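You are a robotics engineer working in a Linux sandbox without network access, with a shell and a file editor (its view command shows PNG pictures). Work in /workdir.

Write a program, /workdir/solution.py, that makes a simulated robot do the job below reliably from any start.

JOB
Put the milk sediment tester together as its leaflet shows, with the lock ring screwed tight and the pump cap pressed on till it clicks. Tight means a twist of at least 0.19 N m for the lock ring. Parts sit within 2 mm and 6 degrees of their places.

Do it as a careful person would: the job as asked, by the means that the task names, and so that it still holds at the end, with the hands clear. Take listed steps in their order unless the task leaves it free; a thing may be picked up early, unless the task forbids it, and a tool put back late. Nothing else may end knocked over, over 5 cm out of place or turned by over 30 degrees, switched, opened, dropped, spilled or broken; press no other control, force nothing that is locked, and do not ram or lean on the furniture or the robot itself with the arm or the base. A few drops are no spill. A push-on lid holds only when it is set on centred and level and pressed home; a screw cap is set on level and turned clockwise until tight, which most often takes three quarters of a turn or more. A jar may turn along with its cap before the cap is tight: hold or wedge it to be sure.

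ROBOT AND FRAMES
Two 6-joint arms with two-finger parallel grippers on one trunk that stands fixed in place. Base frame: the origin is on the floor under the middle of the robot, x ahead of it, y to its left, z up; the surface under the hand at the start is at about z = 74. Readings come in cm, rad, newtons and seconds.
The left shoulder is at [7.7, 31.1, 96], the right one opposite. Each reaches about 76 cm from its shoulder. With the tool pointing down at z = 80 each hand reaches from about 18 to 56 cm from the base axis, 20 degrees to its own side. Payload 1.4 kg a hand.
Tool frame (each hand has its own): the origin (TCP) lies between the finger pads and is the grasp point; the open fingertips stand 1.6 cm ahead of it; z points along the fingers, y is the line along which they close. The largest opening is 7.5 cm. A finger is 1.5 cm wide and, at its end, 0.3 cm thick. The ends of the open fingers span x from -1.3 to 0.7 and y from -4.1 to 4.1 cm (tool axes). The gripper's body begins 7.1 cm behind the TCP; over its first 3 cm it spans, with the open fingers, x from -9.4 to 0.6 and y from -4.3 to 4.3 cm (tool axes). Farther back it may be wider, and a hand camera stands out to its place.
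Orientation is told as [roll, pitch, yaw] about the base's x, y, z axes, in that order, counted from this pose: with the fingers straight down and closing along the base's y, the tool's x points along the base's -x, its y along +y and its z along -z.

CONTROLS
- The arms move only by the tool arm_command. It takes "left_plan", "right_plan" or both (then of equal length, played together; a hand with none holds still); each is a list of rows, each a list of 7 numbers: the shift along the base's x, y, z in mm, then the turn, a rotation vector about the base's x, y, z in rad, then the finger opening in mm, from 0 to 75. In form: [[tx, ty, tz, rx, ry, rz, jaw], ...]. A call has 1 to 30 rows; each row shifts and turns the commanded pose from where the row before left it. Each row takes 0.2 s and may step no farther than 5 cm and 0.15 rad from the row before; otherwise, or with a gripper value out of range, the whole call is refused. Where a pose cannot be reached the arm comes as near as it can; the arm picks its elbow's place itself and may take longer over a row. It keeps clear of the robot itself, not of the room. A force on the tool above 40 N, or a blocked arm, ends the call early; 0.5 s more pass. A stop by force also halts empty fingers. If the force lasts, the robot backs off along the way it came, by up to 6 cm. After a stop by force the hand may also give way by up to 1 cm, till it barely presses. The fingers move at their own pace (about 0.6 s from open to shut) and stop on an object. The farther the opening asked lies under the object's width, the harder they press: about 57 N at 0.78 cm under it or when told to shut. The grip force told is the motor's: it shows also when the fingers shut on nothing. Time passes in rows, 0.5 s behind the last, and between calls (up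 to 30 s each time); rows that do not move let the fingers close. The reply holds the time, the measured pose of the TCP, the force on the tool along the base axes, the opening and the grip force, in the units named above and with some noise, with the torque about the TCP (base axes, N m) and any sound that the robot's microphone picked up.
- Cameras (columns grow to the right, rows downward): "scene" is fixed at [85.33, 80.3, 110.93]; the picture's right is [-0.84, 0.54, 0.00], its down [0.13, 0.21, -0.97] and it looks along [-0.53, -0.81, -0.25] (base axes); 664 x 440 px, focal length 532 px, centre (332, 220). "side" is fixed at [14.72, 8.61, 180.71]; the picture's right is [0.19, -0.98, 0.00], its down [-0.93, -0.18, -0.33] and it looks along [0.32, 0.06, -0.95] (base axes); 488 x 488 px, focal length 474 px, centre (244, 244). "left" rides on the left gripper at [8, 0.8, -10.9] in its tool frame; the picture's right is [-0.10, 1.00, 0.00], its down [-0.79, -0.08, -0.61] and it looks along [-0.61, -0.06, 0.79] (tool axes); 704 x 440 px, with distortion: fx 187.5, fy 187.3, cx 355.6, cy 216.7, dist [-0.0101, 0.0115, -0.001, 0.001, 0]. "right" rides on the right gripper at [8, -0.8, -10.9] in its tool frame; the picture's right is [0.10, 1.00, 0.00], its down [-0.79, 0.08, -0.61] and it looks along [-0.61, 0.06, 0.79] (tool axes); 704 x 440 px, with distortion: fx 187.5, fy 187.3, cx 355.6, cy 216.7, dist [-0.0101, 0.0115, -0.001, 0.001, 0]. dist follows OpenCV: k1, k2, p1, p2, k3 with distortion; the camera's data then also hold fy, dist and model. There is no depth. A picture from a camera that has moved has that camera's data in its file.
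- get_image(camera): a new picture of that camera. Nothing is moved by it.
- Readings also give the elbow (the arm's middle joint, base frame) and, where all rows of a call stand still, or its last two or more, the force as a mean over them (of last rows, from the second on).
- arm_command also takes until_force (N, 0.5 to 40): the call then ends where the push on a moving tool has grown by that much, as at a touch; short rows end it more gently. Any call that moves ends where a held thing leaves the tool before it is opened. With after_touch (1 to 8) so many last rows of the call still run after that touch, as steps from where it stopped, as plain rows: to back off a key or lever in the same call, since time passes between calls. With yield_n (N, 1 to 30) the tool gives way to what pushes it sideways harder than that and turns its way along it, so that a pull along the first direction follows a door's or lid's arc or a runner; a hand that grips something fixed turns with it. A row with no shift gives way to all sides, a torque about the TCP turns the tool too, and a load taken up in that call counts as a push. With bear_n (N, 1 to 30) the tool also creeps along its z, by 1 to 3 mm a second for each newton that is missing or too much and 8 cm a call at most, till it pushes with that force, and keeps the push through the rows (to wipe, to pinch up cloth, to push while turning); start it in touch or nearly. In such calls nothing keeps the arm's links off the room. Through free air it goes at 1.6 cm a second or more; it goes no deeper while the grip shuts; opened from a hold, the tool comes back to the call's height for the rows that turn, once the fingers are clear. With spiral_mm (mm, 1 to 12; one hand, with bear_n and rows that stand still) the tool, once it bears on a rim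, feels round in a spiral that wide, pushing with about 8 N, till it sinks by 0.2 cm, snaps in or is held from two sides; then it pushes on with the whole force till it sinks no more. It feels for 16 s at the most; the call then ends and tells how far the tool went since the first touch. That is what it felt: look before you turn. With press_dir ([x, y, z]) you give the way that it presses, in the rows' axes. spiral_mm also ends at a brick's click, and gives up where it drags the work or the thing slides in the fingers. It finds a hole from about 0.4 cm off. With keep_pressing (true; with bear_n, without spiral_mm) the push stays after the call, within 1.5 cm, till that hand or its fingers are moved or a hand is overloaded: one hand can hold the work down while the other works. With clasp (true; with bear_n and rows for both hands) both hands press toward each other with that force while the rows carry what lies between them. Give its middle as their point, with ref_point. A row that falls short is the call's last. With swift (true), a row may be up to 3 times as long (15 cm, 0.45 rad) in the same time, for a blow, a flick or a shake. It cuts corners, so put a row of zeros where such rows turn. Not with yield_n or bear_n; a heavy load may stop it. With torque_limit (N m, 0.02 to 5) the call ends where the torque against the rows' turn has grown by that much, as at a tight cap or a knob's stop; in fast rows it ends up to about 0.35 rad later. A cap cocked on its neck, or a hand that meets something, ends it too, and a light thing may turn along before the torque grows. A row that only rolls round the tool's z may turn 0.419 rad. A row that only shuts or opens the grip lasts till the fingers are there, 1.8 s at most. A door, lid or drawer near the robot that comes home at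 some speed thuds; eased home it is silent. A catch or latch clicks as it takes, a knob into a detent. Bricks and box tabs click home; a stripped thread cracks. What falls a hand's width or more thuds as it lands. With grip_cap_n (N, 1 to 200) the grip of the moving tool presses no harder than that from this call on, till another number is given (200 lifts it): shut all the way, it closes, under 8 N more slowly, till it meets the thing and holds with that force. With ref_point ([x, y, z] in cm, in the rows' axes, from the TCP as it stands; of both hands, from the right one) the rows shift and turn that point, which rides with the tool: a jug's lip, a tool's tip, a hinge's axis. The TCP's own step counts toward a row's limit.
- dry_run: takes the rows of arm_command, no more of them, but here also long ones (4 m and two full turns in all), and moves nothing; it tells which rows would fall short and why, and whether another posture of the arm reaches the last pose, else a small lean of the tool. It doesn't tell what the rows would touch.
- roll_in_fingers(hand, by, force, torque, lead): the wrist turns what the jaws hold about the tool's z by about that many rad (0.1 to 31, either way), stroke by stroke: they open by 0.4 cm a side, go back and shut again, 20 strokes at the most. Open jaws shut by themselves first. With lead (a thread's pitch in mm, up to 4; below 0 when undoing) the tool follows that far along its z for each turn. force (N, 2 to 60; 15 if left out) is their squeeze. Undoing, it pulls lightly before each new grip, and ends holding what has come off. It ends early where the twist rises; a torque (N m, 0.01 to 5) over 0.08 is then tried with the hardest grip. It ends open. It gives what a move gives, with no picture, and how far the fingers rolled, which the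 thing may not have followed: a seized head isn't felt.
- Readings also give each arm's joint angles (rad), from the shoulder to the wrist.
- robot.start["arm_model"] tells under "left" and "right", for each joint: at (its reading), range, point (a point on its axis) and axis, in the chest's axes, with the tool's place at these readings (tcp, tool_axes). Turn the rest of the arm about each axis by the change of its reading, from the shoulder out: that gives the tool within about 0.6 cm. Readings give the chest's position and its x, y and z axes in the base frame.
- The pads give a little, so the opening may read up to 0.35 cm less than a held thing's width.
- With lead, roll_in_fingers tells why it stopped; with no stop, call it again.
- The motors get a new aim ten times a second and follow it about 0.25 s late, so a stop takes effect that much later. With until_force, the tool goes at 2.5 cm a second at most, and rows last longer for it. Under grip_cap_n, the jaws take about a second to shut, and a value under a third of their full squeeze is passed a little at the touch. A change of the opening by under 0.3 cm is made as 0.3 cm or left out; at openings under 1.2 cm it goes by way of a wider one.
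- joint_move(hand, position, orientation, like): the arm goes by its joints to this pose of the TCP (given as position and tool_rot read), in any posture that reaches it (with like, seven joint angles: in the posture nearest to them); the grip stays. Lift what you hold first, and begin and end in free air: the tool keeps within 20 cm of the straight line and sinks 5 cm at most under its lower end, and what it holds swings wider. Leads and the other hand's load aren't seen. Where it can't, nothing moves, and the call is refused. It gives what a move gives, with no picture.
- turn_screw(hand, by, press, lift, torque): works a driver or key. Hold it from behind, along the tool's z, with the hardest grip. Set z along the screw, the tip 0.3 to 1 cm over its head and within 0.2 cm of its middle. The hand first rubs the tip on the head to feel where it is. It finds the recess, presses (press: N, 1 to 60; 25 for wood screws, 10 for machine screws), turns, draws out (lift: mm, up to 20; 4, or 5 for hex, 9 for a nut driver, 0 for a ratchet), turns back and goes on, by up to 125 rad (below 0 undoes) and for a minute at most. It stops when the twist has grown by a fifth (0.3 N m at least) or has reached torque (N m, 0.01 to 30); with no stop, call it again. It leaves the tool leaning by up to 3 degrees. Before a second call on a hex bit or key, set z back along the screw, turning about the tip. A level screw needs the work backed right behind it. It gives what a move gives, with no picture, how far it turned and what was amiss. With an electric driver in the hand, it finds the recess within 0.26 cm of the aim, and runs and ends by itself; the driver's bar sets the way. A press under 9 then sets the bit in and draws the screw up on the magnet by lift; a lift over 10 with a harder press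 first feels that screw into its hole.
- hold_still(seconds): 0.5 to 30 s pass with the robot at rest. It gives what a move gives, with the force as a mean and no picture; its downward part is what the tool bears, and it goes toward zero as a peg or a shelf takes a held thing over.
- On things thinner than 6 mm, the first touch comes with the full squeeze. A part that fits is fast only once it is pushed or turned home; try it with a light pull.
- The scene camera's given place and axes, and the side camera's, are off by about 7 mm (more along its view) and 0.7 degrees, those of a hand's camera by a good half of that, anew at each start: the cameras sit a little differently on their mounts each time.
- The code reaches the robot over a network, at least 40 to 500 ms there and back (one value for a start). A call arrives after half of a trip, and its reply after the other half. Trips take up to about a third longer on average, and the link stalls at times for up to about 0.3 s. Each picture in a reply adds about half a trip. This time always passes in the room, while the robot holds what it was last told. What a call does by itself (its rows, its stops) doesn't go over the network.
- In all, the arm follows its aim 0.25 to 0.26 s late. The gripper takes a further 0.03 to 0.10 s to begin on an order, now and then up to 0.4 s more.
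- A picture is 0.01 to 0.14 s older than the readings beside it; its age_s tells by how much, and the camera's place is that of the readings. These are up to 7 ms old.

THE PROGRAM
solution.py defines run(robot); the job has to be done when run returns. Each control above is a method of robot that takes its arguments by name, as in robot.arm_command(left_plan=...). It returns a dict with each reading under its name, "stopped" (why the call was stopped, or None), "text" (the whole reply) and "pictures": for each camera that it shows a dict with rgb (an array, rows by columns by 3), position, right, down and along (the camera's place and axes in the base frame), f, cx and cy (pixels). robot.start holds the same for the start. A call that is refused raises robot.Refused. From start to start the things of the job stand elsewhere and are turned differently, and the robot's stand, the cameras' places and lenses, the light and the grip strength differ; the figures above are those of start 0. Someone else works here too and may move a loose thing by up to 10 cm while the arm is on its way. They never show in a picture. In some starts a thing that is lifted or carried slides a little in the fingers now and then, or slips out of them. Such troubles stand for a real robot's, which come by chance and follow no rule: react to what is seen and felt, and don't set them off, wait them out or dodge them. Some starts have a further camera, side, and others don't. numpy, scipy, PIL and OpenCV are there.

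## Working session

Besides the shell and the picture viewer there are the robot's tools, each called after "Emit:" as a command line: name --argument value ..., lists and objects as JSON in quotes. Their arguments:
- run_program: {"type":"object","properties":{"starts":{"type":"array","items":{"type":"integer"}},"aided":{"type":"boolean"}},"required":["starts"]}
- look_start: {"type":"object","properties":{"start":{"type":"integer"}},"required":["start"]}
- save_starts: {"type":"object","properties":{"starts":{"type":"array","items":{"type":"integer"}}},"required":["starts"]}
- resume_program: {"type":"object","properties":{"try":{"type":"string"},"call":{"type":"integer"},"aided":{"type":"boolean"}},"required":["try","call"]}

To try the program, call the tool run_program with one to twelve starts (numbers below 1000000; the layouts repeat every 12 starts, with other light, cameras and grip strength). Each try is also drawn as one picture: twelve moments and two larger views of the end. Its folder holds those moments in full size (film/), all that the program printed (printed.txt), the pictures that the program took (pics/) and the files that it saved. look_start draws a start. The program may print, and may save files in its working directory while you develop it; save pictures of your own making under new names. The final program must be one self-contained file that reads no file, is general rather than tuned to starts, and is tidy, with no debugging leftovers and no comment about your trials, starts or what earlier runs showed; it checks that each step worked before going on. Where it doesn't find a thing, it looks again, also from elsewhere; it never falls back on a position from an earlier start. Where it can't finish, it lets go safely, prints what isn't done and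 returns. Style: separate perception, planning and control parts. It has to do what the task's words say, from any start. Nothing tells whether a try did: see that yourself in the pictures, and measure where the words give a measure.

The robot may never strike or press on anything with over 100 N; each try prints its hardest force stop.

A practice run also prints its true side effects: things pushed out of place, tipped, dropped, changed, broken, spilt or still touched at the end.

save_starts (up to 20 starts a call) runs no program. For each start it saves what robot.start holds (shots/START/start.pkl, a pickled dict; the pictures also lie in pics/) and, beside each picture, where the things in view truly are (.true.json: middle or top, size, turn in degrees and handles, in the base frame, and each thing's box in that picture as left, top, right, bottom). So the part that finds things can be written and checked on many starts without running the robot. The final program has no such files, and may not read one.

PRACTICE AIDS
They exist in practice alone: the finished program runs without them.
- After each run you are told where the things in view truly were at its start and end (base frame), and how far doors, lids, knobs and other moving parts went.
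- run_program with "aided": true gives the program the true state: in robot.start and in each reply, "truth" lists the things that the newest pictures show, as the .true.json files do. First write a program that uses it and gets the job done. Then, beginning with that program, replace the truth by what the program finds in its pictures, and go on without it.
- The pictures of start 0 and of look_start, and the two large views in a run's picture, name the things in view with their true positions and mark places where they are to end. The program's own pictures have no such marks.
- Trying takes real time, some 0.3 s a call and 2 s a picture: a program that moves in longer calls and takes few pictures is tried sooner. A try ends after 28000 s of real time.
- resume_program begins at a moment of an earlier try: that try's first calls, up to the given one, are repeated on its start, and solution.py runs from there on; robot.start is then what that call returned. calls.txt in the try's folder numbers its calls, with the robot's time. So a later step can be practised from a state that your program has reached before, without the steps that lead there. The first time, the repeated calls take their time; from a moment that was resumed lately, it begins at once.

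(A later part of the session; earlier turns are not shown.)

Emit:
run_program --starts '[264,265,266,267,268,269,270,271,272,273,274,275]'

```text
start 264: the program ran to its end; ended at 1027 s after 689 calls; force stops 0; side effects: none; picture: runs/062_start264/film.png
truly, at the start (base frame, cm): drain insert middle [59.2, 19.8, 75.1], turned -151.0 degrees; sieve disc middle [59.4, 9.6, 76.7], turned -125.0 degrees; seal ring middle [42.6, 3.3, 74.7], turned -149.0 degrees; filter pad middle [55.0, 14.6, 76.4], turned -140.0 degrees; tester barrel middle [34.6, -6.0, 79.0], turned -52.0 degrees; lock ring middle [38.8, -29.3, 76.2], turned -174.0 degrees; pump cap middle [50.0, -15.2, 76.4], turned -169.0 degrees; clamp knob middle [16.6, -27.2, 75.1], turned -135.0 degrees; rubber stopper middle [12.5, -34.4, 75.9], turned -135.0 degrees; stand cover middle [20.9, -43.5, 75.5], turned -135.0 degrees
truly, at the end (base frame, cm): drain insert middle [51.0, -1.4, 80.9], turned 170.0 degrees; sieve disc middle [51.0, -1.4, 82.2], turned -149.0 degrees; seal ring middle [51.0, -1.4, 82.8], turned -165.0 degrees; filter pad middle [51.0, -1.4, 82.9], turned -169.0 degrees; tester barrel middle [50.9, -1.4, 88.1], turned -48.0 degrees; lock ring middle [50.9, -1.4, 82.3], turned -166.0 degrees; pump cap middle [50.9, -1.4, 96.0], turned -132.0 degrees; clamp knob middle [16.6, -27.2, 75.1], turned -135.0 degrees; stand cover middle [20.9, -43.5, 75.5], turned -135.0 degrees; rubber stopper middle [12.5, -34.4, 75.9], turned -135.0 degrees; leaflet middle [33.1, -61.4, 87.3], turned -135.0 degrees
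The tester is assembled.

start 265: the program ran to its end; ended at 1362 s after 798 calls; force stops 0; side effects: none; picture: runs/062_start265/film.png
truly, at the start (base frame, cm): drain insert middle [59.1, -1.9, 75.1], turned -38.0 degrees; sieve disc middle [47.6, 3.7, 76.1], turned -89.0 degrees; seal ring middle [52.9, 21.5, 74.7], turned 105.0 degrees; filter pad middle [43.5, 3.3, 76.4], turned -90.0 degrees; tester barrel middle [49.5, -38.9, 79.0], turned -114.0 degrees; lock ring middle [38.6, -16.4, 76.2], turned 27.0 degrees; pump cap middle [51.9, -27.7, 76.4], turned -38.0 degrees; test sample middle [39.0, 41.0, 78.0], turned -90.0 degrees; test sample middle [39.0, 48.5, 78.0], turned -90.0 degrees; test sample middle [39.0, 33.5, 78.0], turned -90.0 degrees; test sample middle [46.5, 41.0, 78.0], turned -90.0 degrees; test sample middle [46.5, 48.5, 78.0], turned -90.0 degrees; test sample middle [46.5, 33.5, 78.0], turned -90.0 degrees; test sample middle [54.0, 48.5, 78.0], turned -90.0 degrees; test sample middle [54.0, 33.5, 78.0], turned -90.0 degrees; clamp knob middle [46.0, -52.5, 75.1], turned -90.0 degrees
truly, at the end (base frame, cm): drain insert middle [52.0, -10.0, 80.9], turned -25.0 degrees; sieve disc middle [52.0, -10.0, 82.2], turned -76.0 degrees; seal ring middle [52.0, -9.9, 82.8], turned 53.0 degrees; filter pad middle [52.0, -9.9, 82.9], turned -80.0 degrees; tester barrel middle [52.0, -9.9, 88.1], turned -68.0 degrees; lock ring middle [52.0, -10.0, 82.3], turned 24.0 degrees; pump cap middle [52.0, -9.9, 96.0], turned 175.0 degrees; test sample middle [39.0, 33.5, 78.0], turned -90.0 degrees; test sample middle [39.0, 41.0, 78.0], turned -90.0 degrees; test sample middle [46.5, 33.5, 78.0], turned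 -90.0 degrees; test sample middle [39.0, 48.5, 78.0], turned -90.0 degrees; test sample middle [46.5, 41.0, 78.0], turned -90.0 degrees; test sample middle [46.5, 48.5, 78.0], turned -90.0 degrees; test sample middle [54.0, 33.5, 78.0], turned -90.0 degrees; clamp knob middle [46.0, -52.5, 75.1], turned -90.0 degrees; test sample middle [54.0, 48.5, 78.0], turned -90.0 degrees
pump cap: it slipped out of the fingers
The tester is assembled.

start 266: the program ran to its end; ended at 1138 s after 719 calls; force stops 0; side effects: none; picture: runs/062_start266/film.png
truly, at the start (base frame, cm): drain insert middle [39.5, 20.2, 75.1], turned 50.0 degrees; sieve disc middle [51.7, 9.2, 76.4], turned -86.0 degrees; seal ring middle [58.5, -15.0, 74.7], turned 59.0 degrees; filter pad middle [43.0, 9.0, 76.4], turned -90.0 degrees; tester barrel middle [40.0, -34.9, 79.0], turned -14.0 degrees; lock ring middle [49.2, -28.5, 76.2], turned -124.0 degrees; pump cap middle [42.0, -12.7, 76.4], turned -128.0 degrees; test sample middle [39.0, 38.5, 78.0], turned -90.0 degrees; test sample middle [39.0, 46.0, 78.0], turned -90.0 degrees; test sample middle [39.0, 53.5, 78.0], turned -90.0 degrees; test sample middle [46.5, 38.5, 78.0], turned -90.0 degrees; test sample middle [46.5, 46.0, 78.0], turned -90.0 degrees; test sample middle [46.5, 53.5, 78.0], turned -90.0 degrees; test sample middle [54.0, 38.5, 78.0], turned -90.0 degrees; test sample middle [54.0, 53.5, 78.0], turned -90.0 degrees; test sample middle [61.5, 46.0, 78.0], turned -90.0 degrees
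truly, at the end (base frame, cm): drain insert middle [52.0, -5.0, 80.9], turned 21.0 degrees; sieve disc middle [52.0, -4.9, 82.2], turned -133.0 degrees; seal ring middle [52.0, -5.0, 82.8], turned 51.0 degrees; filter pad middle [52.0, -5.0, 82.9], turned -76.0 degrees; tester barrel middle [52.1, -5.0, 88.1], turned 33.0 degrees; lock ring middle [52.0, -5.0, 82.3], turned -90.0 degrees; pump cap middle [52.1, -5.0, 96.0], turned 145.0 degrees; test sample middle [39.0, 38.5, 78.0], turned -90.0 degrees; test sample middle [39.0, 46.0, 78.0], turned -90.0 degrees; test sample middle [46.5, 38.5, 78.0], turned -90.0 degrees; test sample middle [46.5, 46.0, 78.0], turned -90.0 degrees; test sample middle [39.0, 53.5, 78.0], turned -90.0 degrees; clamp knob middle [46.0, -47.5, 75.1], turned -90.0 degrees; test sample middle [54.0, 38.5, 78.0], turned -90.0 degrees; rubber stopper middle [37.8, -55.5, 75.9], turned -90.0 degrees; test sample middle [46.5, 53.5, 78.0], turned -90.0 degrees
The tester is assembled.

start 267: the program ran to its end; ended at 1207 s after 752 calls; force stops 0; side effects: none; picture: runs/062_start267/film.png
truly, at the start (base frame, cm): drain insert middle [52.8, -18.9, 75.1], turned -74.0 degrees; sieve disc middle [54.4, 8.6, 76.7], turned -86.0 degrees; seal ring middle [55.0, 19.7, 74.7], turned -30.0 degrees; filter pad middle [49.1, 9.1, 76.4], turned -86.0 degrees; tester barrel middle [42.9, -13.5, 79.0], turned -11.0 degrees; lock ring middle [42.9, -33.4, 76.2], turned 9.0 degrees; pump cap middle [62.0, -24.2, 76.4], turned -130.0 degrees; test sample middle [44.0, 46.0, 78.0], turned -90.0 degrees; test sample middle [44.0, 38.5, 78.0], turned -90.0 degrees; test sample middle [44.0, 53.5, 78.0], turned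 -90.0 degrees; test sample middle [51.5, 46.0, 78.0], turned -90.0 degrees; test sample middle [51.5, 38.5, 78.0], turned -90.0 degrees; test sample middle [51.5, 53.5, 78.0], turned -90.0 degrees; test sample middle [59.0, 38.5, 78.0], turned -90.0 degrees; test sample middle [59.0, 53.5, 78.0], turned -90.0 degrees; clamp knob middle [51.0, -47.5, 75.1], turned -90.0 degrees
truly, at the end (base frame, cm): drain insert middle [57.0, -5.0, 80.9], turned -42.0 degrees; sieve disc middle [57.0, -4.9, 82.2], turned -86.0 degrees; seal ring middle [56.9, -4.9, 82.8], turned -63.0 degrees; filter pad middle [57.0, -4.9, 82.9], turned -87.0 degrees; tester barrel middle [56.9, -5.0, 88.1], turned 13.0 degrees; lock ring middle [57.0, -5.0, 82.3], turned 47.0 degrees; pump cap middle [56.9, -5.0, 96.0], turned -126.0 degrees; test sample middle [44.0, 38.5, 78.0], turned -90.0 degrees; test sample middle [44.0, 46.0, 78.0], turned -90.0 degrees; test sample middle [51.5, 38.5, 78.0], turned -90.0 degrees; test sample middle [44.0, 53.5, 78.0], turned -90.0 degrees; test sample middle [51.5, 46.0, 78.0], turned -90.0 degrees; rubber stopper middle [42.8, -55.5, 75.9], turned -90.0 degrees; clamp knob middle [51.0, -47.5, 75.1], turned -90.0 degrees; test sample middle [59.0, 38.5, 78.0], turned -90.0 degrees; test sample middle [51.5, 53.5, 78.0], turned -90.0 degrees
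The tester is assembled.

start 268: the program ran to its end; ended at 1513 s after 762 calls; force stops 0; side effects: none; picture: runs/062_start268/film.png
truly, at the start (base frame, cm): drain insert middle [47.5, 17.7, 75.1], turned 166.0 degrees; sieve disc middle [50.2, 4.2, 76.7], turned -97.0 degrees; seal ring middle [41.1, -5.5, 74.7], turned -24.0 degrees; filter pad middle [43.0, 4.0, 76.4], turned -90.0 degrees; tester barrel middle [43.6, -15.8, 79.0], turned 2.0 degrees; lock ring middle [49.7, -35.6, 76.2], turned -146.0 degrees; pump cap middle [62.6, -6.8, 76.4], turned 170.0 degrees; test sample middle [39.0, 41.0, 78.0], turned -90.0 degrees; test sample middle [39.0, 48.5, 78.0], turned -90.0 degrees; test sample middle [39.0, 33.5, 78.0], turned -90.0 degrees; test sample middle [46.5, 41.0, 78.0], turned -90.0 degrees; test sample middle [46.5, 48.5, 78.0], turned -90.0 degrees; test sample middle [46.5, 33.5, 78.0], turned -90.0 degrees; test sample middle [54.0, 48.5, 78.0], turned -90.0 degrees; test sample middle [54.0, 33.5, 78.0], turned -90.0 degrees; test sample middle [61.5, 41.0, 78.0], turned -90.0 degrees
truly, at the end (base frame, cm): drain insert middle [52.0, -10.0, 80.9], turned 133.0 degrees; sieve disc middle [52.0, -10.0, 82.2], turned 24.0 degrees; seal ring middle [51.9, -10.0, 82.8], turned -31.0 degrees; filter pad middle [51.9, -10.0, 82.9], turned -89.0 degrees; tester barrel middle [51.9, -10.0, 88.1], turned -9.0 degrees; lock ring middle [52.0, -10.0, 82.3], turned -100.0 degrees; pump cap middle [51.9, -10.0, 96.0], turned 145.0 degrees; test sample middle [39.0, 33.5, 78.0], turned -90.0 degrees; test sample middle [39.0, 41.0, 78.0], turned -90.0 degrees; test sample middle [46.5, 33.5, 78.0], turned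 -90.0 degrees; test sample middle [39.0, 48.5, 78.0], turned -90.0 degrees; test sample middle [46.5, 41.0, 78.0], turned -90.0 degrees; test sample middle [46.5, 48.5, 78.0], turned -90.0 degrees; test sample middle [54.0, 33.5, 78.0], turned -90.0 degrees; clamp knob middle [46.0, -52.5, 75.1], turned -90.0 degrees; test sample middle [54.0, 48.5, 78.0], turned -90.0 degrees
sieve disc: it slipped out of the fingers
The tester is assembled.

start 269: the program ran to its end; ended at 1374 s after 961 calls; force stops 0; side effects: none; picture: runs/062_start269/film.png
truly, at the start (base frame, cm): drain insert middle [61.4, -13.3, 75.1], turned 22.0 degrees; sieve disc middle [50.4, 4.3, 76.7], turned -92.0 degrees; seal ring middle [53.7, 13.7, 74.7], turned 133.0 degrees; filter pad middle [42.8, 4.2, 76.4], turned -89.0 degrees; tester barrel middle [54.9, -35.5, 79.0], turned -140.0 degrees; lock ring middle [39.8, -15.3, 76.2], turned 7.0 degrees; pump cap middle [44.7, -28.2, 76.4], turned 99.0 degrees; test sample middle [39.0, 41.0, 78.0], turned -90.0 degrees; test sample middle [39.0, 33.5, 78.0], turned -90.0 degrees; test sample middle [39.0, 48.5, 78.0], turned -90.0 degrees; test sample middle [46.5, 41.0, 78.0], turned -90.0 degrees; test sample middle [46.5, 33.5, 78.0], turned -90.0 degrees; test sample middle [46.5, 48.5, 78.0], turned -90.0 degrees; test sample middle [54.0, 33.5, 78.0], turned -90.0 degrees; test sample middle [54.0, 48.5, 78.0], turned -90.0 degrees; test sample middle [61.5, 41.0, 78.0], turned -90.0 degrees
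truly, at the end (base frame, cm): drain insert middle [52.0, -10.0, 80.9], turned 175.0 degrees; sieve disc middle [52.1, -9.9, 82.2], turned -91.0 degrees; seal ring middle [52.1, -9.9, 82.8], turned 98.0 degrees; filter pad middle [52.1, -10.0, 82.9], turned -94.0 degrees; tester barrel middle [52.1, -10.0, 88.1], turned -93.0 degrees; lock ring middle [52.0, -10.0, 82.3], turned 37.0 degrees; pump cap middle [52.1, -10.0, 96.0], turned -138.0 degrees; test sample middle [39.0, 33.5, 78.0], turned -90.0 degrees; test sample middle [39.0, 41.0, 78.0], turned -90.0 degrees; test sample middle [46.5, 33.5, 78.0], turned -90.0 degrees; test sample middle [39.0, 48.5, 78.0], turned -90.0 degrees; test sample middle [46.5, 41.0, 78.0], turned -90.0 degrees; test sample middle [46.5, 48.5, 78.0], turned -90.0 degrees; test sample middle [54.0, 33.5, 78.0], turned -90.0 degrees; clamp knob middle [46.0, -52.5, 75.1], turned -90.0 degrees; test sample middle [54.0, 48.5, 78.0], turned -90.0 degrees
drain insert: the drain insert is no longer where it was seen
drain insert: the drain insert is no longer where it was seen
drain insert: it does not go in
The tester is assembled.

start 270: the program ran to its end; ended at 333 s after 158 calls; force stops 0; side effects: none; picture: runs/062_start270/film.png
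truly, at the start (base frame, cm): drain insert middle [52.3, 13.5, 75.1], turned -99.0 degrees; sieve disc middle [45.1, -0.7, 76.7], turned -91.0 degrees; seal ring middle [55.6, -14.2, 74.7], turned -24.0 degrees; filter pad middle [38.0, -1.0, 76.4], turned -90.0 degrees; tester barrel middle [36.3, -21.2, 79.0], turned -103.0 degrees; lock ring middle [32.2, -13.2, 76.2], turned 24.0 degrees; pump cap middle [45.3, -30.8, 76.4], turned -64.0 degrees; test sample middle [34.0, 36.0, 78.0], turned -90.0 degrees; test sample middle [34.0, 43.5, 78.0], turned -90.0 degrees; test sample middle [34.0, 28.5, 78.0], turned -90.0 degrees; test sample middle [41.5, 36.0, 78.0], turned -90.0 degrees; test sample middle [41.5, 43.5, 78.0], turned -90.0 degrees; test sample middle [41.5, 28.5, 78.0], turned -90.0 degrees; test sample middle [49.0, 43.5, 78.0], turned -90.0 degrees; test sample middle [49.0, 28.5, 78.0], turned -90.0 degrees; test sample middle [56.5, 36.0, 78.0], turned -90.0 degrees
truly, at the end (base frame, cm): drain insert middle [47.0, -15.1, 80.9], turned -137.0 degrees; sieve disc middle [47.0, -15.0, 82.2], turned -101.0 degrees; seal ring middle [55.6, -14.2, 74.7], turned -24.0 degrees; filter pad middle [38.0, -1.0, 76.4], turned -90.0 degrees; tester barrel middle [36.3, -21.2, 79.0], turned -103.0 degrees; lock ring middle [32.2, -13.2, 76.2], turned 24.0 degrees; pump cap middle [45.3, -30.8, 76.4], turned -64.0 degrees; test sample middle [34.0, 36.0, 78.0], turned -90.0 degrees; test sample middle [34.0, 28.5, 78.0], turned -90.0 degrees; test sample middle [34.0, 43.5, 78.0], turned -90.0 degrees; test sample middle [41.5, 36.0, 78.0], turned -90.0 degrees; test sample middle [41.5, 28.5, 78.0], turned -90.0 degrees; test sample middle [41.5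, 43.5, 78.0], turned -90.0 degrees; test sample middle [49.0, 28.5, 78.0], turned -90.0 degrees; test sample middle [49.0, 43.5, 78.0], turned -90.0 degrees; test sample middle [56.5, 36.0, 78.0], turned -90.0 degrees
the seal ring lies threaded on the drain tube, and can't be taken off it without force
Not done: seal ring, filter pad, tester barrel, lock ring, pump cap

start 271: the program ran to its end; ended at 1338 s after 818 calls; force stops 0; side effects: none; picture: runs/062_start271/film.png
truly, at the start (base frame, cm): drain insert middle [54.2, 19.1, 75.1], turned -3.0 degrees; sieve disc middle [50.7, 4.2, 76.7], turned -88.0 degrees; seal ring middle [40.9, -7.3, 74.7], turned -163.0 degrees; filter pad middle [43.0, 4.0, 76.4], turned -90.0 degrees; tester barrel middle [36.4, -18.1, 79.0], turned 41.0 degrees; lock ring middle [62.0, -4.0, 76.2], turned 150.0 degrees; pump cap middle [52.3, -30.8, 76.4], turned 1.0 degrees; test sample middle [39.0, 41.0, 78.0], turned -90.0 degrees; test sample middle [39.0, 48.5, 78.0], turned -90.0 degrees; test sample middle [39.0, 33.5, 78.0], turned -90.0 degrees; test sample middle [46.5, 41.0, 78.0], turned -90.0 degrees; test sample middle [46.5, 48.5, 78.0], turned -90.0 degrees; test sample middle [46.5, 33.5, 78.0], turned -90.0 degrees; rubber stopper middle [37.8, -60.5, 75.9], turned -90.0 degrees; test sample middle [54.0, 48.5, 78.0], turned -90.0 degrees; test sample middle [54.0, 33.5, 78.0], turned -90.0 degrees
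truly, at the end (base frame, cm): drain insert middle [52.1, -10.0, 80.9], turned -40.0 degrees; sieve disc middle [52.1, -10.0, 82.2], turned -93.0 degrees; seal ring middle [52.1, -10.0, 82.8], turned -164.0 degrees; filter pad middle [52.2, -10.0, 82.9], turned -100.0 degrees; tester barrel middle [52.1, -9.9, 88.1], turned 55.0 degrees; lock ring middle [52.0, -10.0, 82.3], turned 154.0 degrees; pump cap middle [52.1, -9.9, 96.0], turned -135.0 degrees; test sample middle [39.0, 33.5, 78.0], turned -90.0 degrees; test sample middle [39.0, 41.0, 78.0], turned -90.0 degrees; test sample middle [46.5, 33.5, 78.0], turned -90.0 degrees; test sample middle [39.0, 48.5, 78.0], turned -90.0 degrees; test sample middle [46.5, 41.0, 78.0], turned -90.0 degrees; test sample middle [46.5, 48.5, 78.0], turned -90.0 degrees; test sample middle [54.0, 33.5, 78.0], turned -90.0 degrees; clamp knob middle [46.0, -52.5, 75.1], turned -90.0 degrees; test sample middle [54.0, 48.5, 78.0], turned -90.0 degrees
lock ring: it slipped out of the fingers
pump cap: it slipped out of the fingers
The tester is assembled.

start 272: the program ran to its end; ended at 2317 s after 855 calls; force stops 0; side effects: sed ring on the floor; picture: runs/062_start272/film.png
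truly, at the start (base frame, cm): drain insert middle [46.4, 14.6, 75.1], turned -171.0 degrees; sieve disc middle [57.5, 8.6, 76.0], turned -93.0 degrees; seal ring middle [53.9, 15.3, 74.7], turned 147.0 degrees; filter pad middle [48.0, 9.0, 76.4], turned -90.0 degrees; tester barrel middle [47.4, -5.2, 79.0], turned 106.0 degrees; lock ring middle [46.3, -13.9, 76.2], turned -82.0 degrees; pump cap middle [45.8, -31.1, 76.4], turned 130.0 degrees; test sample middle [44.0, 46.0, 78.0], turned -90.0 degrees; test sample middle [44.0, 38.5, 78.0], turned -90.0 degrees; test sample middle [44.0, 53.5, 78.0], turned -90.0 degrees; test sample middle [51.5, 46.0, 78.0], turned -90.0 degrees; test sample middle [51.5, 38.5, 78.0], turned -90.0 degrees; test sample middle [51.5, 53.5, 78.0], turned -90.0 degrees; test sample middle [59.0, 38.5, 78.0], turned -90.0 degrees; test sample middle [59.0, 53.5, 78.0], turned -90.0 degrees; test sample middle [66.5, 46.0, 78.0], turned -90.0 degrees
truly, at the end (base frame, cm): drain insert middle [57.0, -5.0, 80.9], turned 159.0 degrees; sieve disc middle [57.0, -4.9, 82.2], turned -127.0 degrees; seal ring middle [57.0, -4.9, 82.8], turned -174.0 degrees; filter pad middle [57.0, -5.0, 82.9], turned -95.0 degrees; tester barrel middle [57.1, -4.9, 88.1], turned 116.0 degrees; lock ring middle [41.0, 42.2, 2.9], turned -92.0 degrees; pump cap middle [45.8, -31.1, 76.4], turned 130.0 degrees; test sample middle [44.0, 38.5, 78.0], turned -90.0 degrees; test sample middle [44.0, 46.0, 78.0], turned -90.0 degrees; test sample middle [51.5, 38.5, 78.0], turned -90.0 degrees; test sample middle [44.0, 53.5, 78.0], turned -90.0 degrees; test sample middle [51.5, 46.0, 78.0], turned -90.0 degrees; rubber stopper middle [42.8,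 -55.5, 75.9], turned -90.0 degrees; clamp knob middle [51.0, -47.5, 75.1], turned -90.0 degrees; test sample middle [59.0, 38.5, 78.0], turned -90.0 degrees; test sample middle [51.5, 53.5, 78.0], turned -90.0 degrees
seal ring: it is off centre
lock ring: it slipped out of the fingers
lock ring: the lock ring was not found
the lock ring was not found
Not done: lock ring, pump cap

start 273: the program ran to its end; ended at 1068 s after 671 calls; force stops 0; side effects: none; picture: runs/062_start273/film.png
truly, at the start (base frame, cm): drain insert middle [36.9, -2.2, 75.1], turned -60.0 degrees; sieve disc middle [49.4, 14.1, 76.7], turned -89.0 degrees; seal ring middle [61.4, -5.9, 74.7], turned 1.0 degrees; filter pad middle [43.1, 14.2, 76.4], turned -96.0 degrees; tester barrel middle [52.6, -10.0, 79.0], turned -137.0 degrees; lock ring middle [42.5, -12.0, 76.2], turned -120.0 degrees; pump cap middle [48.6, -22.3, 76.4], turned -105.0 degrees; test sample middle [39.0, 43.5, 78.0], turned -90.0 degrees; test sample middle [39.0, 51.0, 78.0], turned -90.0 degrees; test sample middle [39.0, 58.5, 78.0], turned -90.0 degrees; test sample middle [46.5, 43.5, 78.0], turned -90.0 degrees; test sample middle [46.5, 51.0, 78.0], turned -90.0 degrees; test sample middle [46.5, 58.5, 78.0], turned -90.0 degrees; test sample middle [54.0, 43.5, 78.0], turned -90.0 degrees; test sample middle [54.0, 58.5, 78.0], turned -90.0 degrees; clamp knob middle [46.0, -42.5, 75.1], turned -90.0 degrees
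truly, at the end (base frame, cm): drain insert middle [52.0, 0.1, 80.9], turned -54.0 degrees; sieve disc middle [52.0, 0.0, 82.2], turned -93.0 degrees; seal ring middle [52.0, 0.0, 82.8], turned 47.0 degrees; filter pad middle [52.0, 0.1, 82.9], turned -121.0 degrees; tester barrel middle [52.0, 0.0, 88.1], turned -142.0 degrees; lock ring middle [52.0, 0.0, 82.3], turned -99.0 degrees; pump cap middle [52.0, 0.0, 96.0], turned -135.0 degrees; test sample middle [39.0, 43.5, 78.0], turned -90.0 degrees; test sample middle [46.5, 43.5, 78.0], turned -90.0 degrees; test sample middle [39.0, 51.0, 78.0], turned -90.0 degrees; rubber stopper middle [37.8, -50.5, 75.9], turned -90.0 degrees; clamp knob middle [46.0, -42.5, 75.1], turned -90.0 degrees; rubber stopper middle [43.0, -50.5, 75.9], turned -90.0 degrees; test sample middle [46.5, 51.0, 78.0], turned -90.0 degrees; rubber stopper middle [37.8, -56.5, 75.9], turned -90.0 degrees; test sample middle [54.0, 43.5, 78.0], turned -90.0 degrees
The tester is assembled.

start 274: the program ran to its end; ended at 1413 s after 855 calls; force stops 0; side effects: none; picture: runs/062_start274/film.png
truly, at the start (base frame, cm): drain insert middle [32.7, 7.0, 75.1], turned -17.0 degrees; sieve disc middle [48.3, 13.7, 76.4], turned -85.0 degrees; seal ring middle [42.6, 31.8, 74.7], turned -100.0 degrees; filter pad middle [43.0, 14.0, 76.4], turned -90.0 degrees; tester barrel middle [62.8, 13.9, 79.0], turned 79.0 degrees; lock ring middle [56.3, -24.2, 76.2], turned -19.0 degrees; pump cap middle [39.4, -19.6, 76.4], turned -70.0 degrees; rubber stopper middle [37.8, -50.5, 75.9], turned -90.0 degrees; rubber stopper middle [37.8, -56.5, 75.9], turned -90.0 degrees; rubber stopper middle [43.0, -50.5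, 75.9], turned -90.0 degrees; clamp knob middle [46.0, -42.5, 75.1], turned -90.0 degrees; rubber stopper middle [43.0, -56.5, 75.9], turned -90.0 degrees; rubber stopper middle [48.2, -50.5, 75.9], turned -90.0 degrees; rubber stopper middle [48.2, -56.5, 75.9], turned -90.0 degrees; test sample middle [39.0, 43.5, 78.0], turned -90.0 degrees; test sample middle [46.5, 43.5, 78.0], turned -90.0 degrees
truly, at the end (base frame, cm): drain insert middle [52.0, 0.1, 80.9], turned -28.0 degrees; sieve disc middle [52.1, 0.1, 82.2], turned -147.0 degrees; seal ring middle [52.1, 0.1, 82.8], turned -157.0 degrees; filter pad middle [52.1, 0.1, 82.9], turned -106.0 degrees; tester barrel middle [52.1, 0.0, 88.1], turned 50.0 degrees; lock ring middle [52.0, 0.0, 82.3], turned 21.0 degrees; pump cap middle [52.1, 0.0, 96.0], turned -132.0 degrees; test sample middle [39.0, 43.5, 78.0], turned -90.0 degrees; test sample middle [46.5, 43.5, 78.0], turned -90.0 degrees; test sample middle [39.0, 51.0, 78.0], turned -90.0 degrees; rubber stopper middle [37.8, -50.5, 75.9], turned -90.0 degrees; clamp knob middle [46.0, -42.5, 75.1], turned -90.0 degrees; rubber stopper middle [43.0, -50.5, 75.9], turned -90.0 degrees; test sample middle [46.5, 51.0, 78.0], turned -90.0 degrees; rubber stopper middle [37.8, -56.5, 75.9], turned -90.0 degrees; test sample middle [54.0, 43.5, 78.0], turned -90.0 degrees
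sieve disc: the fingers missed it
The tester is assembled.

start 275: the program ran to its end; ended at 1167 s after 724 calls; force stops 0; side effects: none; picture: runs/062_start275/film.png
truly, at the start (base frame, cm): drain insert middle [44.4, -13.7, 75.1], turned -4.0 degrees; sieve disc middle [48.3, 4.4, 76.4], turned -99.0 degrees; seal ring middle [45.6, 16.2, 74.7], turned -143.0 degrees; filter pad middle [43.0, 4.0, 76.4], turned -90.0 degrees; tester barrel middle [32.7, -16.6, 79.0], turned -69.0 degrees; lock ring middle [64.5, 0.3, 76.2], turned -144.0 degrees; pump cap middle [60.5, -15.4, 76.4], turned -94.0 degrees; test sample middle [39.0, 41.0, 78.0], turned -90.0 degrees; test sample middle [39.0, 48.5, 78.0], turned -90.0 degrees; test sample middle [39.0, 33.5, 78.0], turned -90.0 degrees; test sample middle [46.5, 41.0, 78.0], turned -90.0 degrees; test sample middle [46.5, 48.5, 78.0], turned -90.0 degrees; test sample middle [46.5, 33.5, 78.0], turned -90.0 degrees; test sample middle [54.0, 48.5, 78.0], turned -90.0 degrees; test sample middle [54.0, 33.5, 78.0], turned -90.0 degrees; test sample middle [61.5, 41.0, 78.0], turned -90.0 degrees
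truly, at the end (base frame, cm): drain insert middle [52.0, -10.0, 80.9], turned -9.0 degrees; sieve disc middle [52.0, -10.0, 82.2], turned 161.0 degrees; seal ring middle [52.0, -10.0, 82.8], turned -158.0 degrees; filter pad middle [52.0, -10.0, 82.9], turned -132.0 degrees; tester barrel middle [52.0, -10.0, 88.1], turned -65.0 degrees; lock ring middle [52.0, -10.0, 82.3], turned -159.0 degrees; pump cap middle [52.0, -10.0, 96.0], turned -157.0 degrees; test sample middle [39.0, 33.5, 78.0], turned -90.0 degrees; test sample middle [39.0, 41.0, 78.0], turned -90.0 degrees; test sample middle [46.5, 33.5, 78.0], turned -90.0 degrees; test sample middle [39.0, 48.5, 78.0], turned -90.0 degrees; test sample middle [46.5, 41.0, 78.0], turned -90.0 degrees; test sample middle [46.5, 48.5, 78.0], turned -90.0 degrees; test sample middle [54.0, 33.5, 78.0], turned -90.0 degrees; clamp knob middle [46.0, -52.5, 75.1], turned -90.0 degrees; test sample middle [54.0, 48.5, 78.0], turned -90.0 degrees
filter pad: the fingers missed it
The tester is assembled.
```

View /workdir/runs/062_start272/film.png

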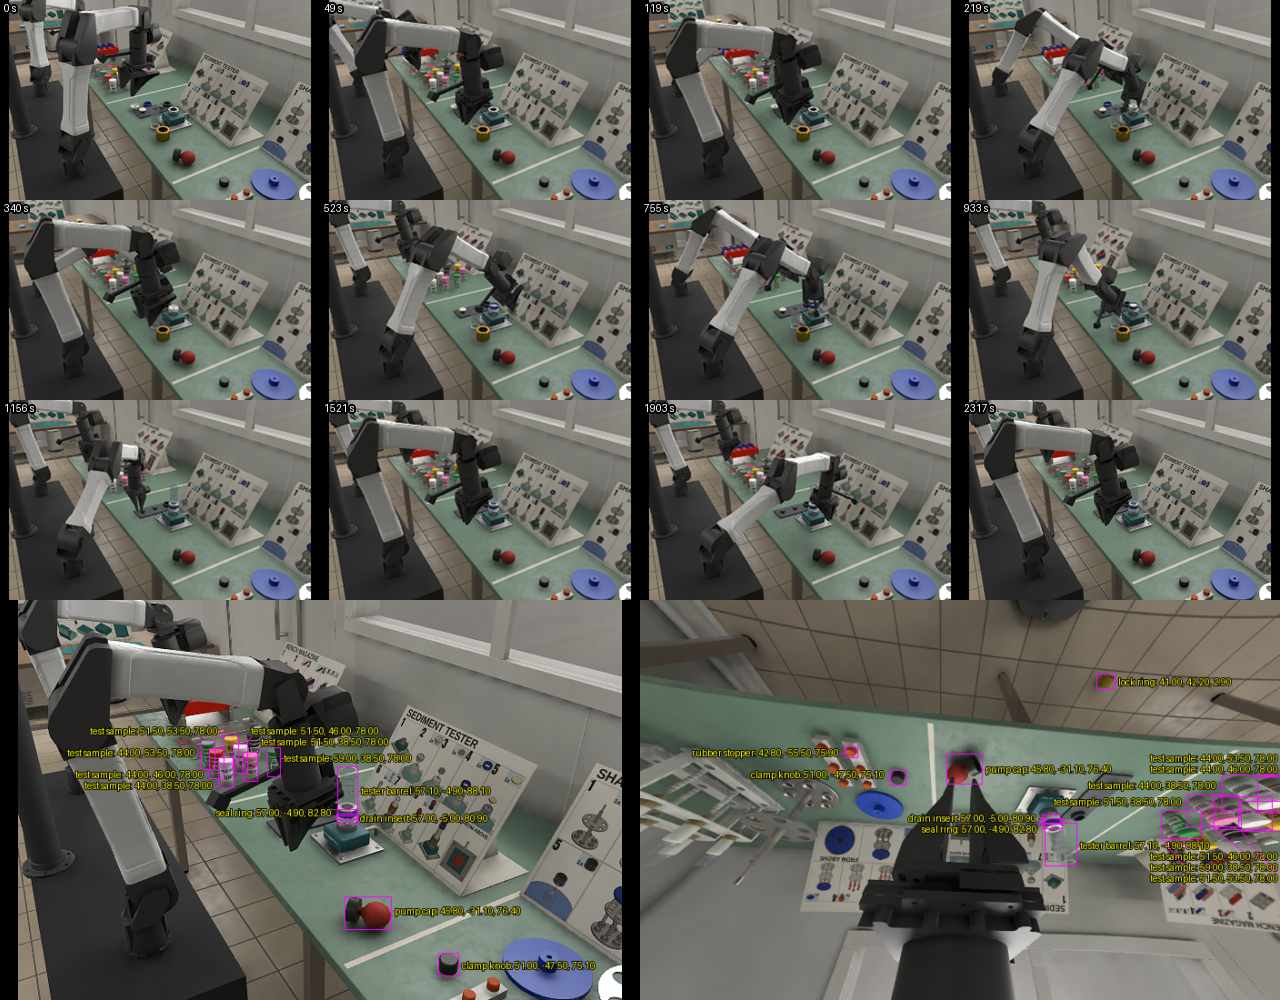

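View /workdir/runs/062_start270/film.png

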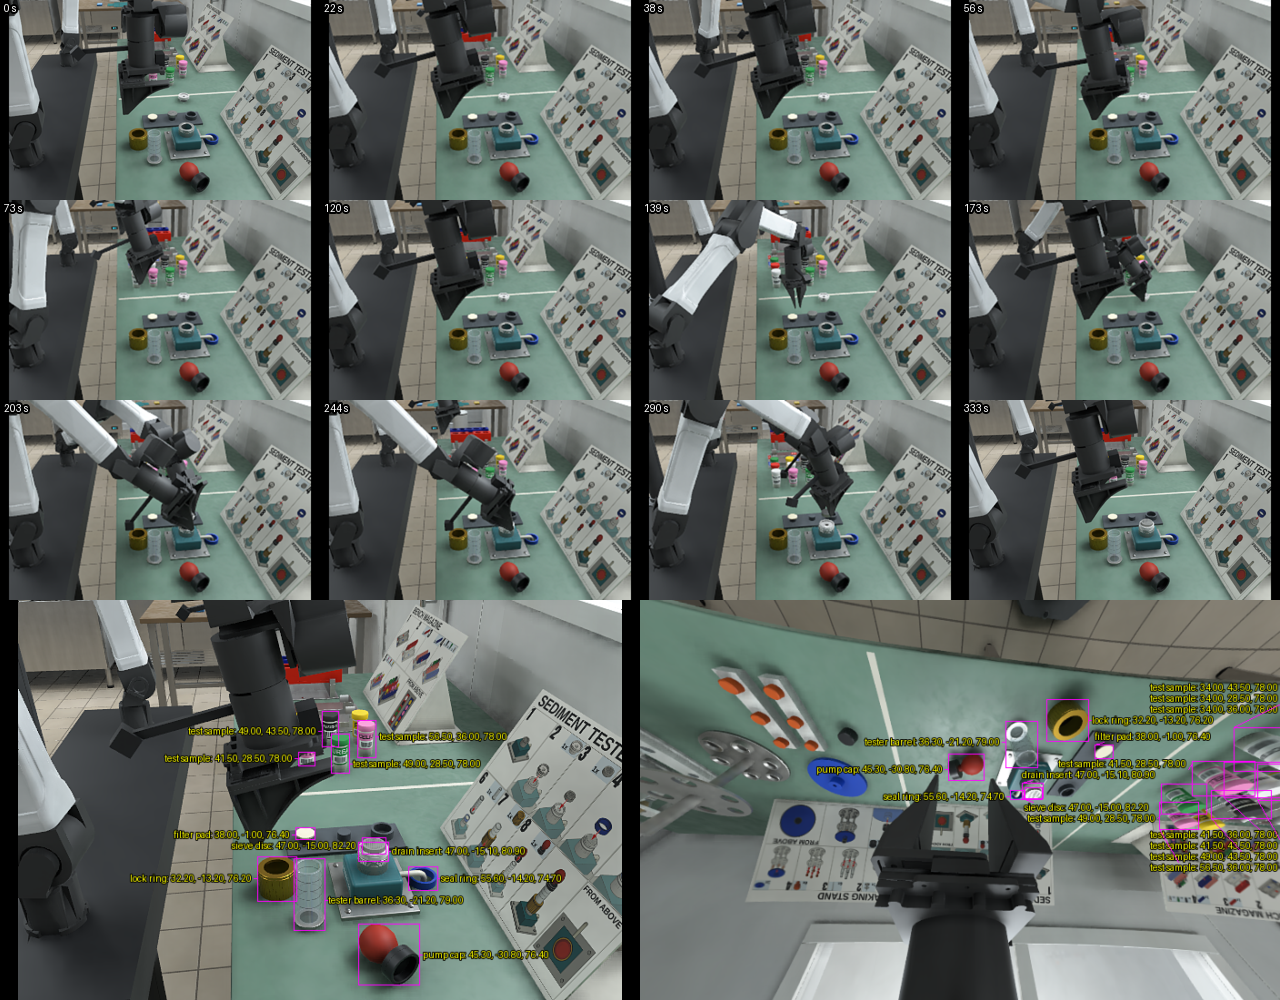

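```bash
cd /workdir; cp solution.py w/fallback_062.py; ls runs/062_start272 | head; ls runs/062_start272/pics | wc -l; grep -n -i -E "slip|thud|left the|fell" runs/062_start272/calls.txt | head -20; head -5 runs/062_start272/calls.txt | cut -c1-300
```

```text
calls.txt
film
film.png
pics
printed.txt
solution.py
472
1 4.2 s arm_command
2 5.6 s hold_still
3 6.0 s get_image
4 9.3 s arm_command
5 13.6 s arm_command
```

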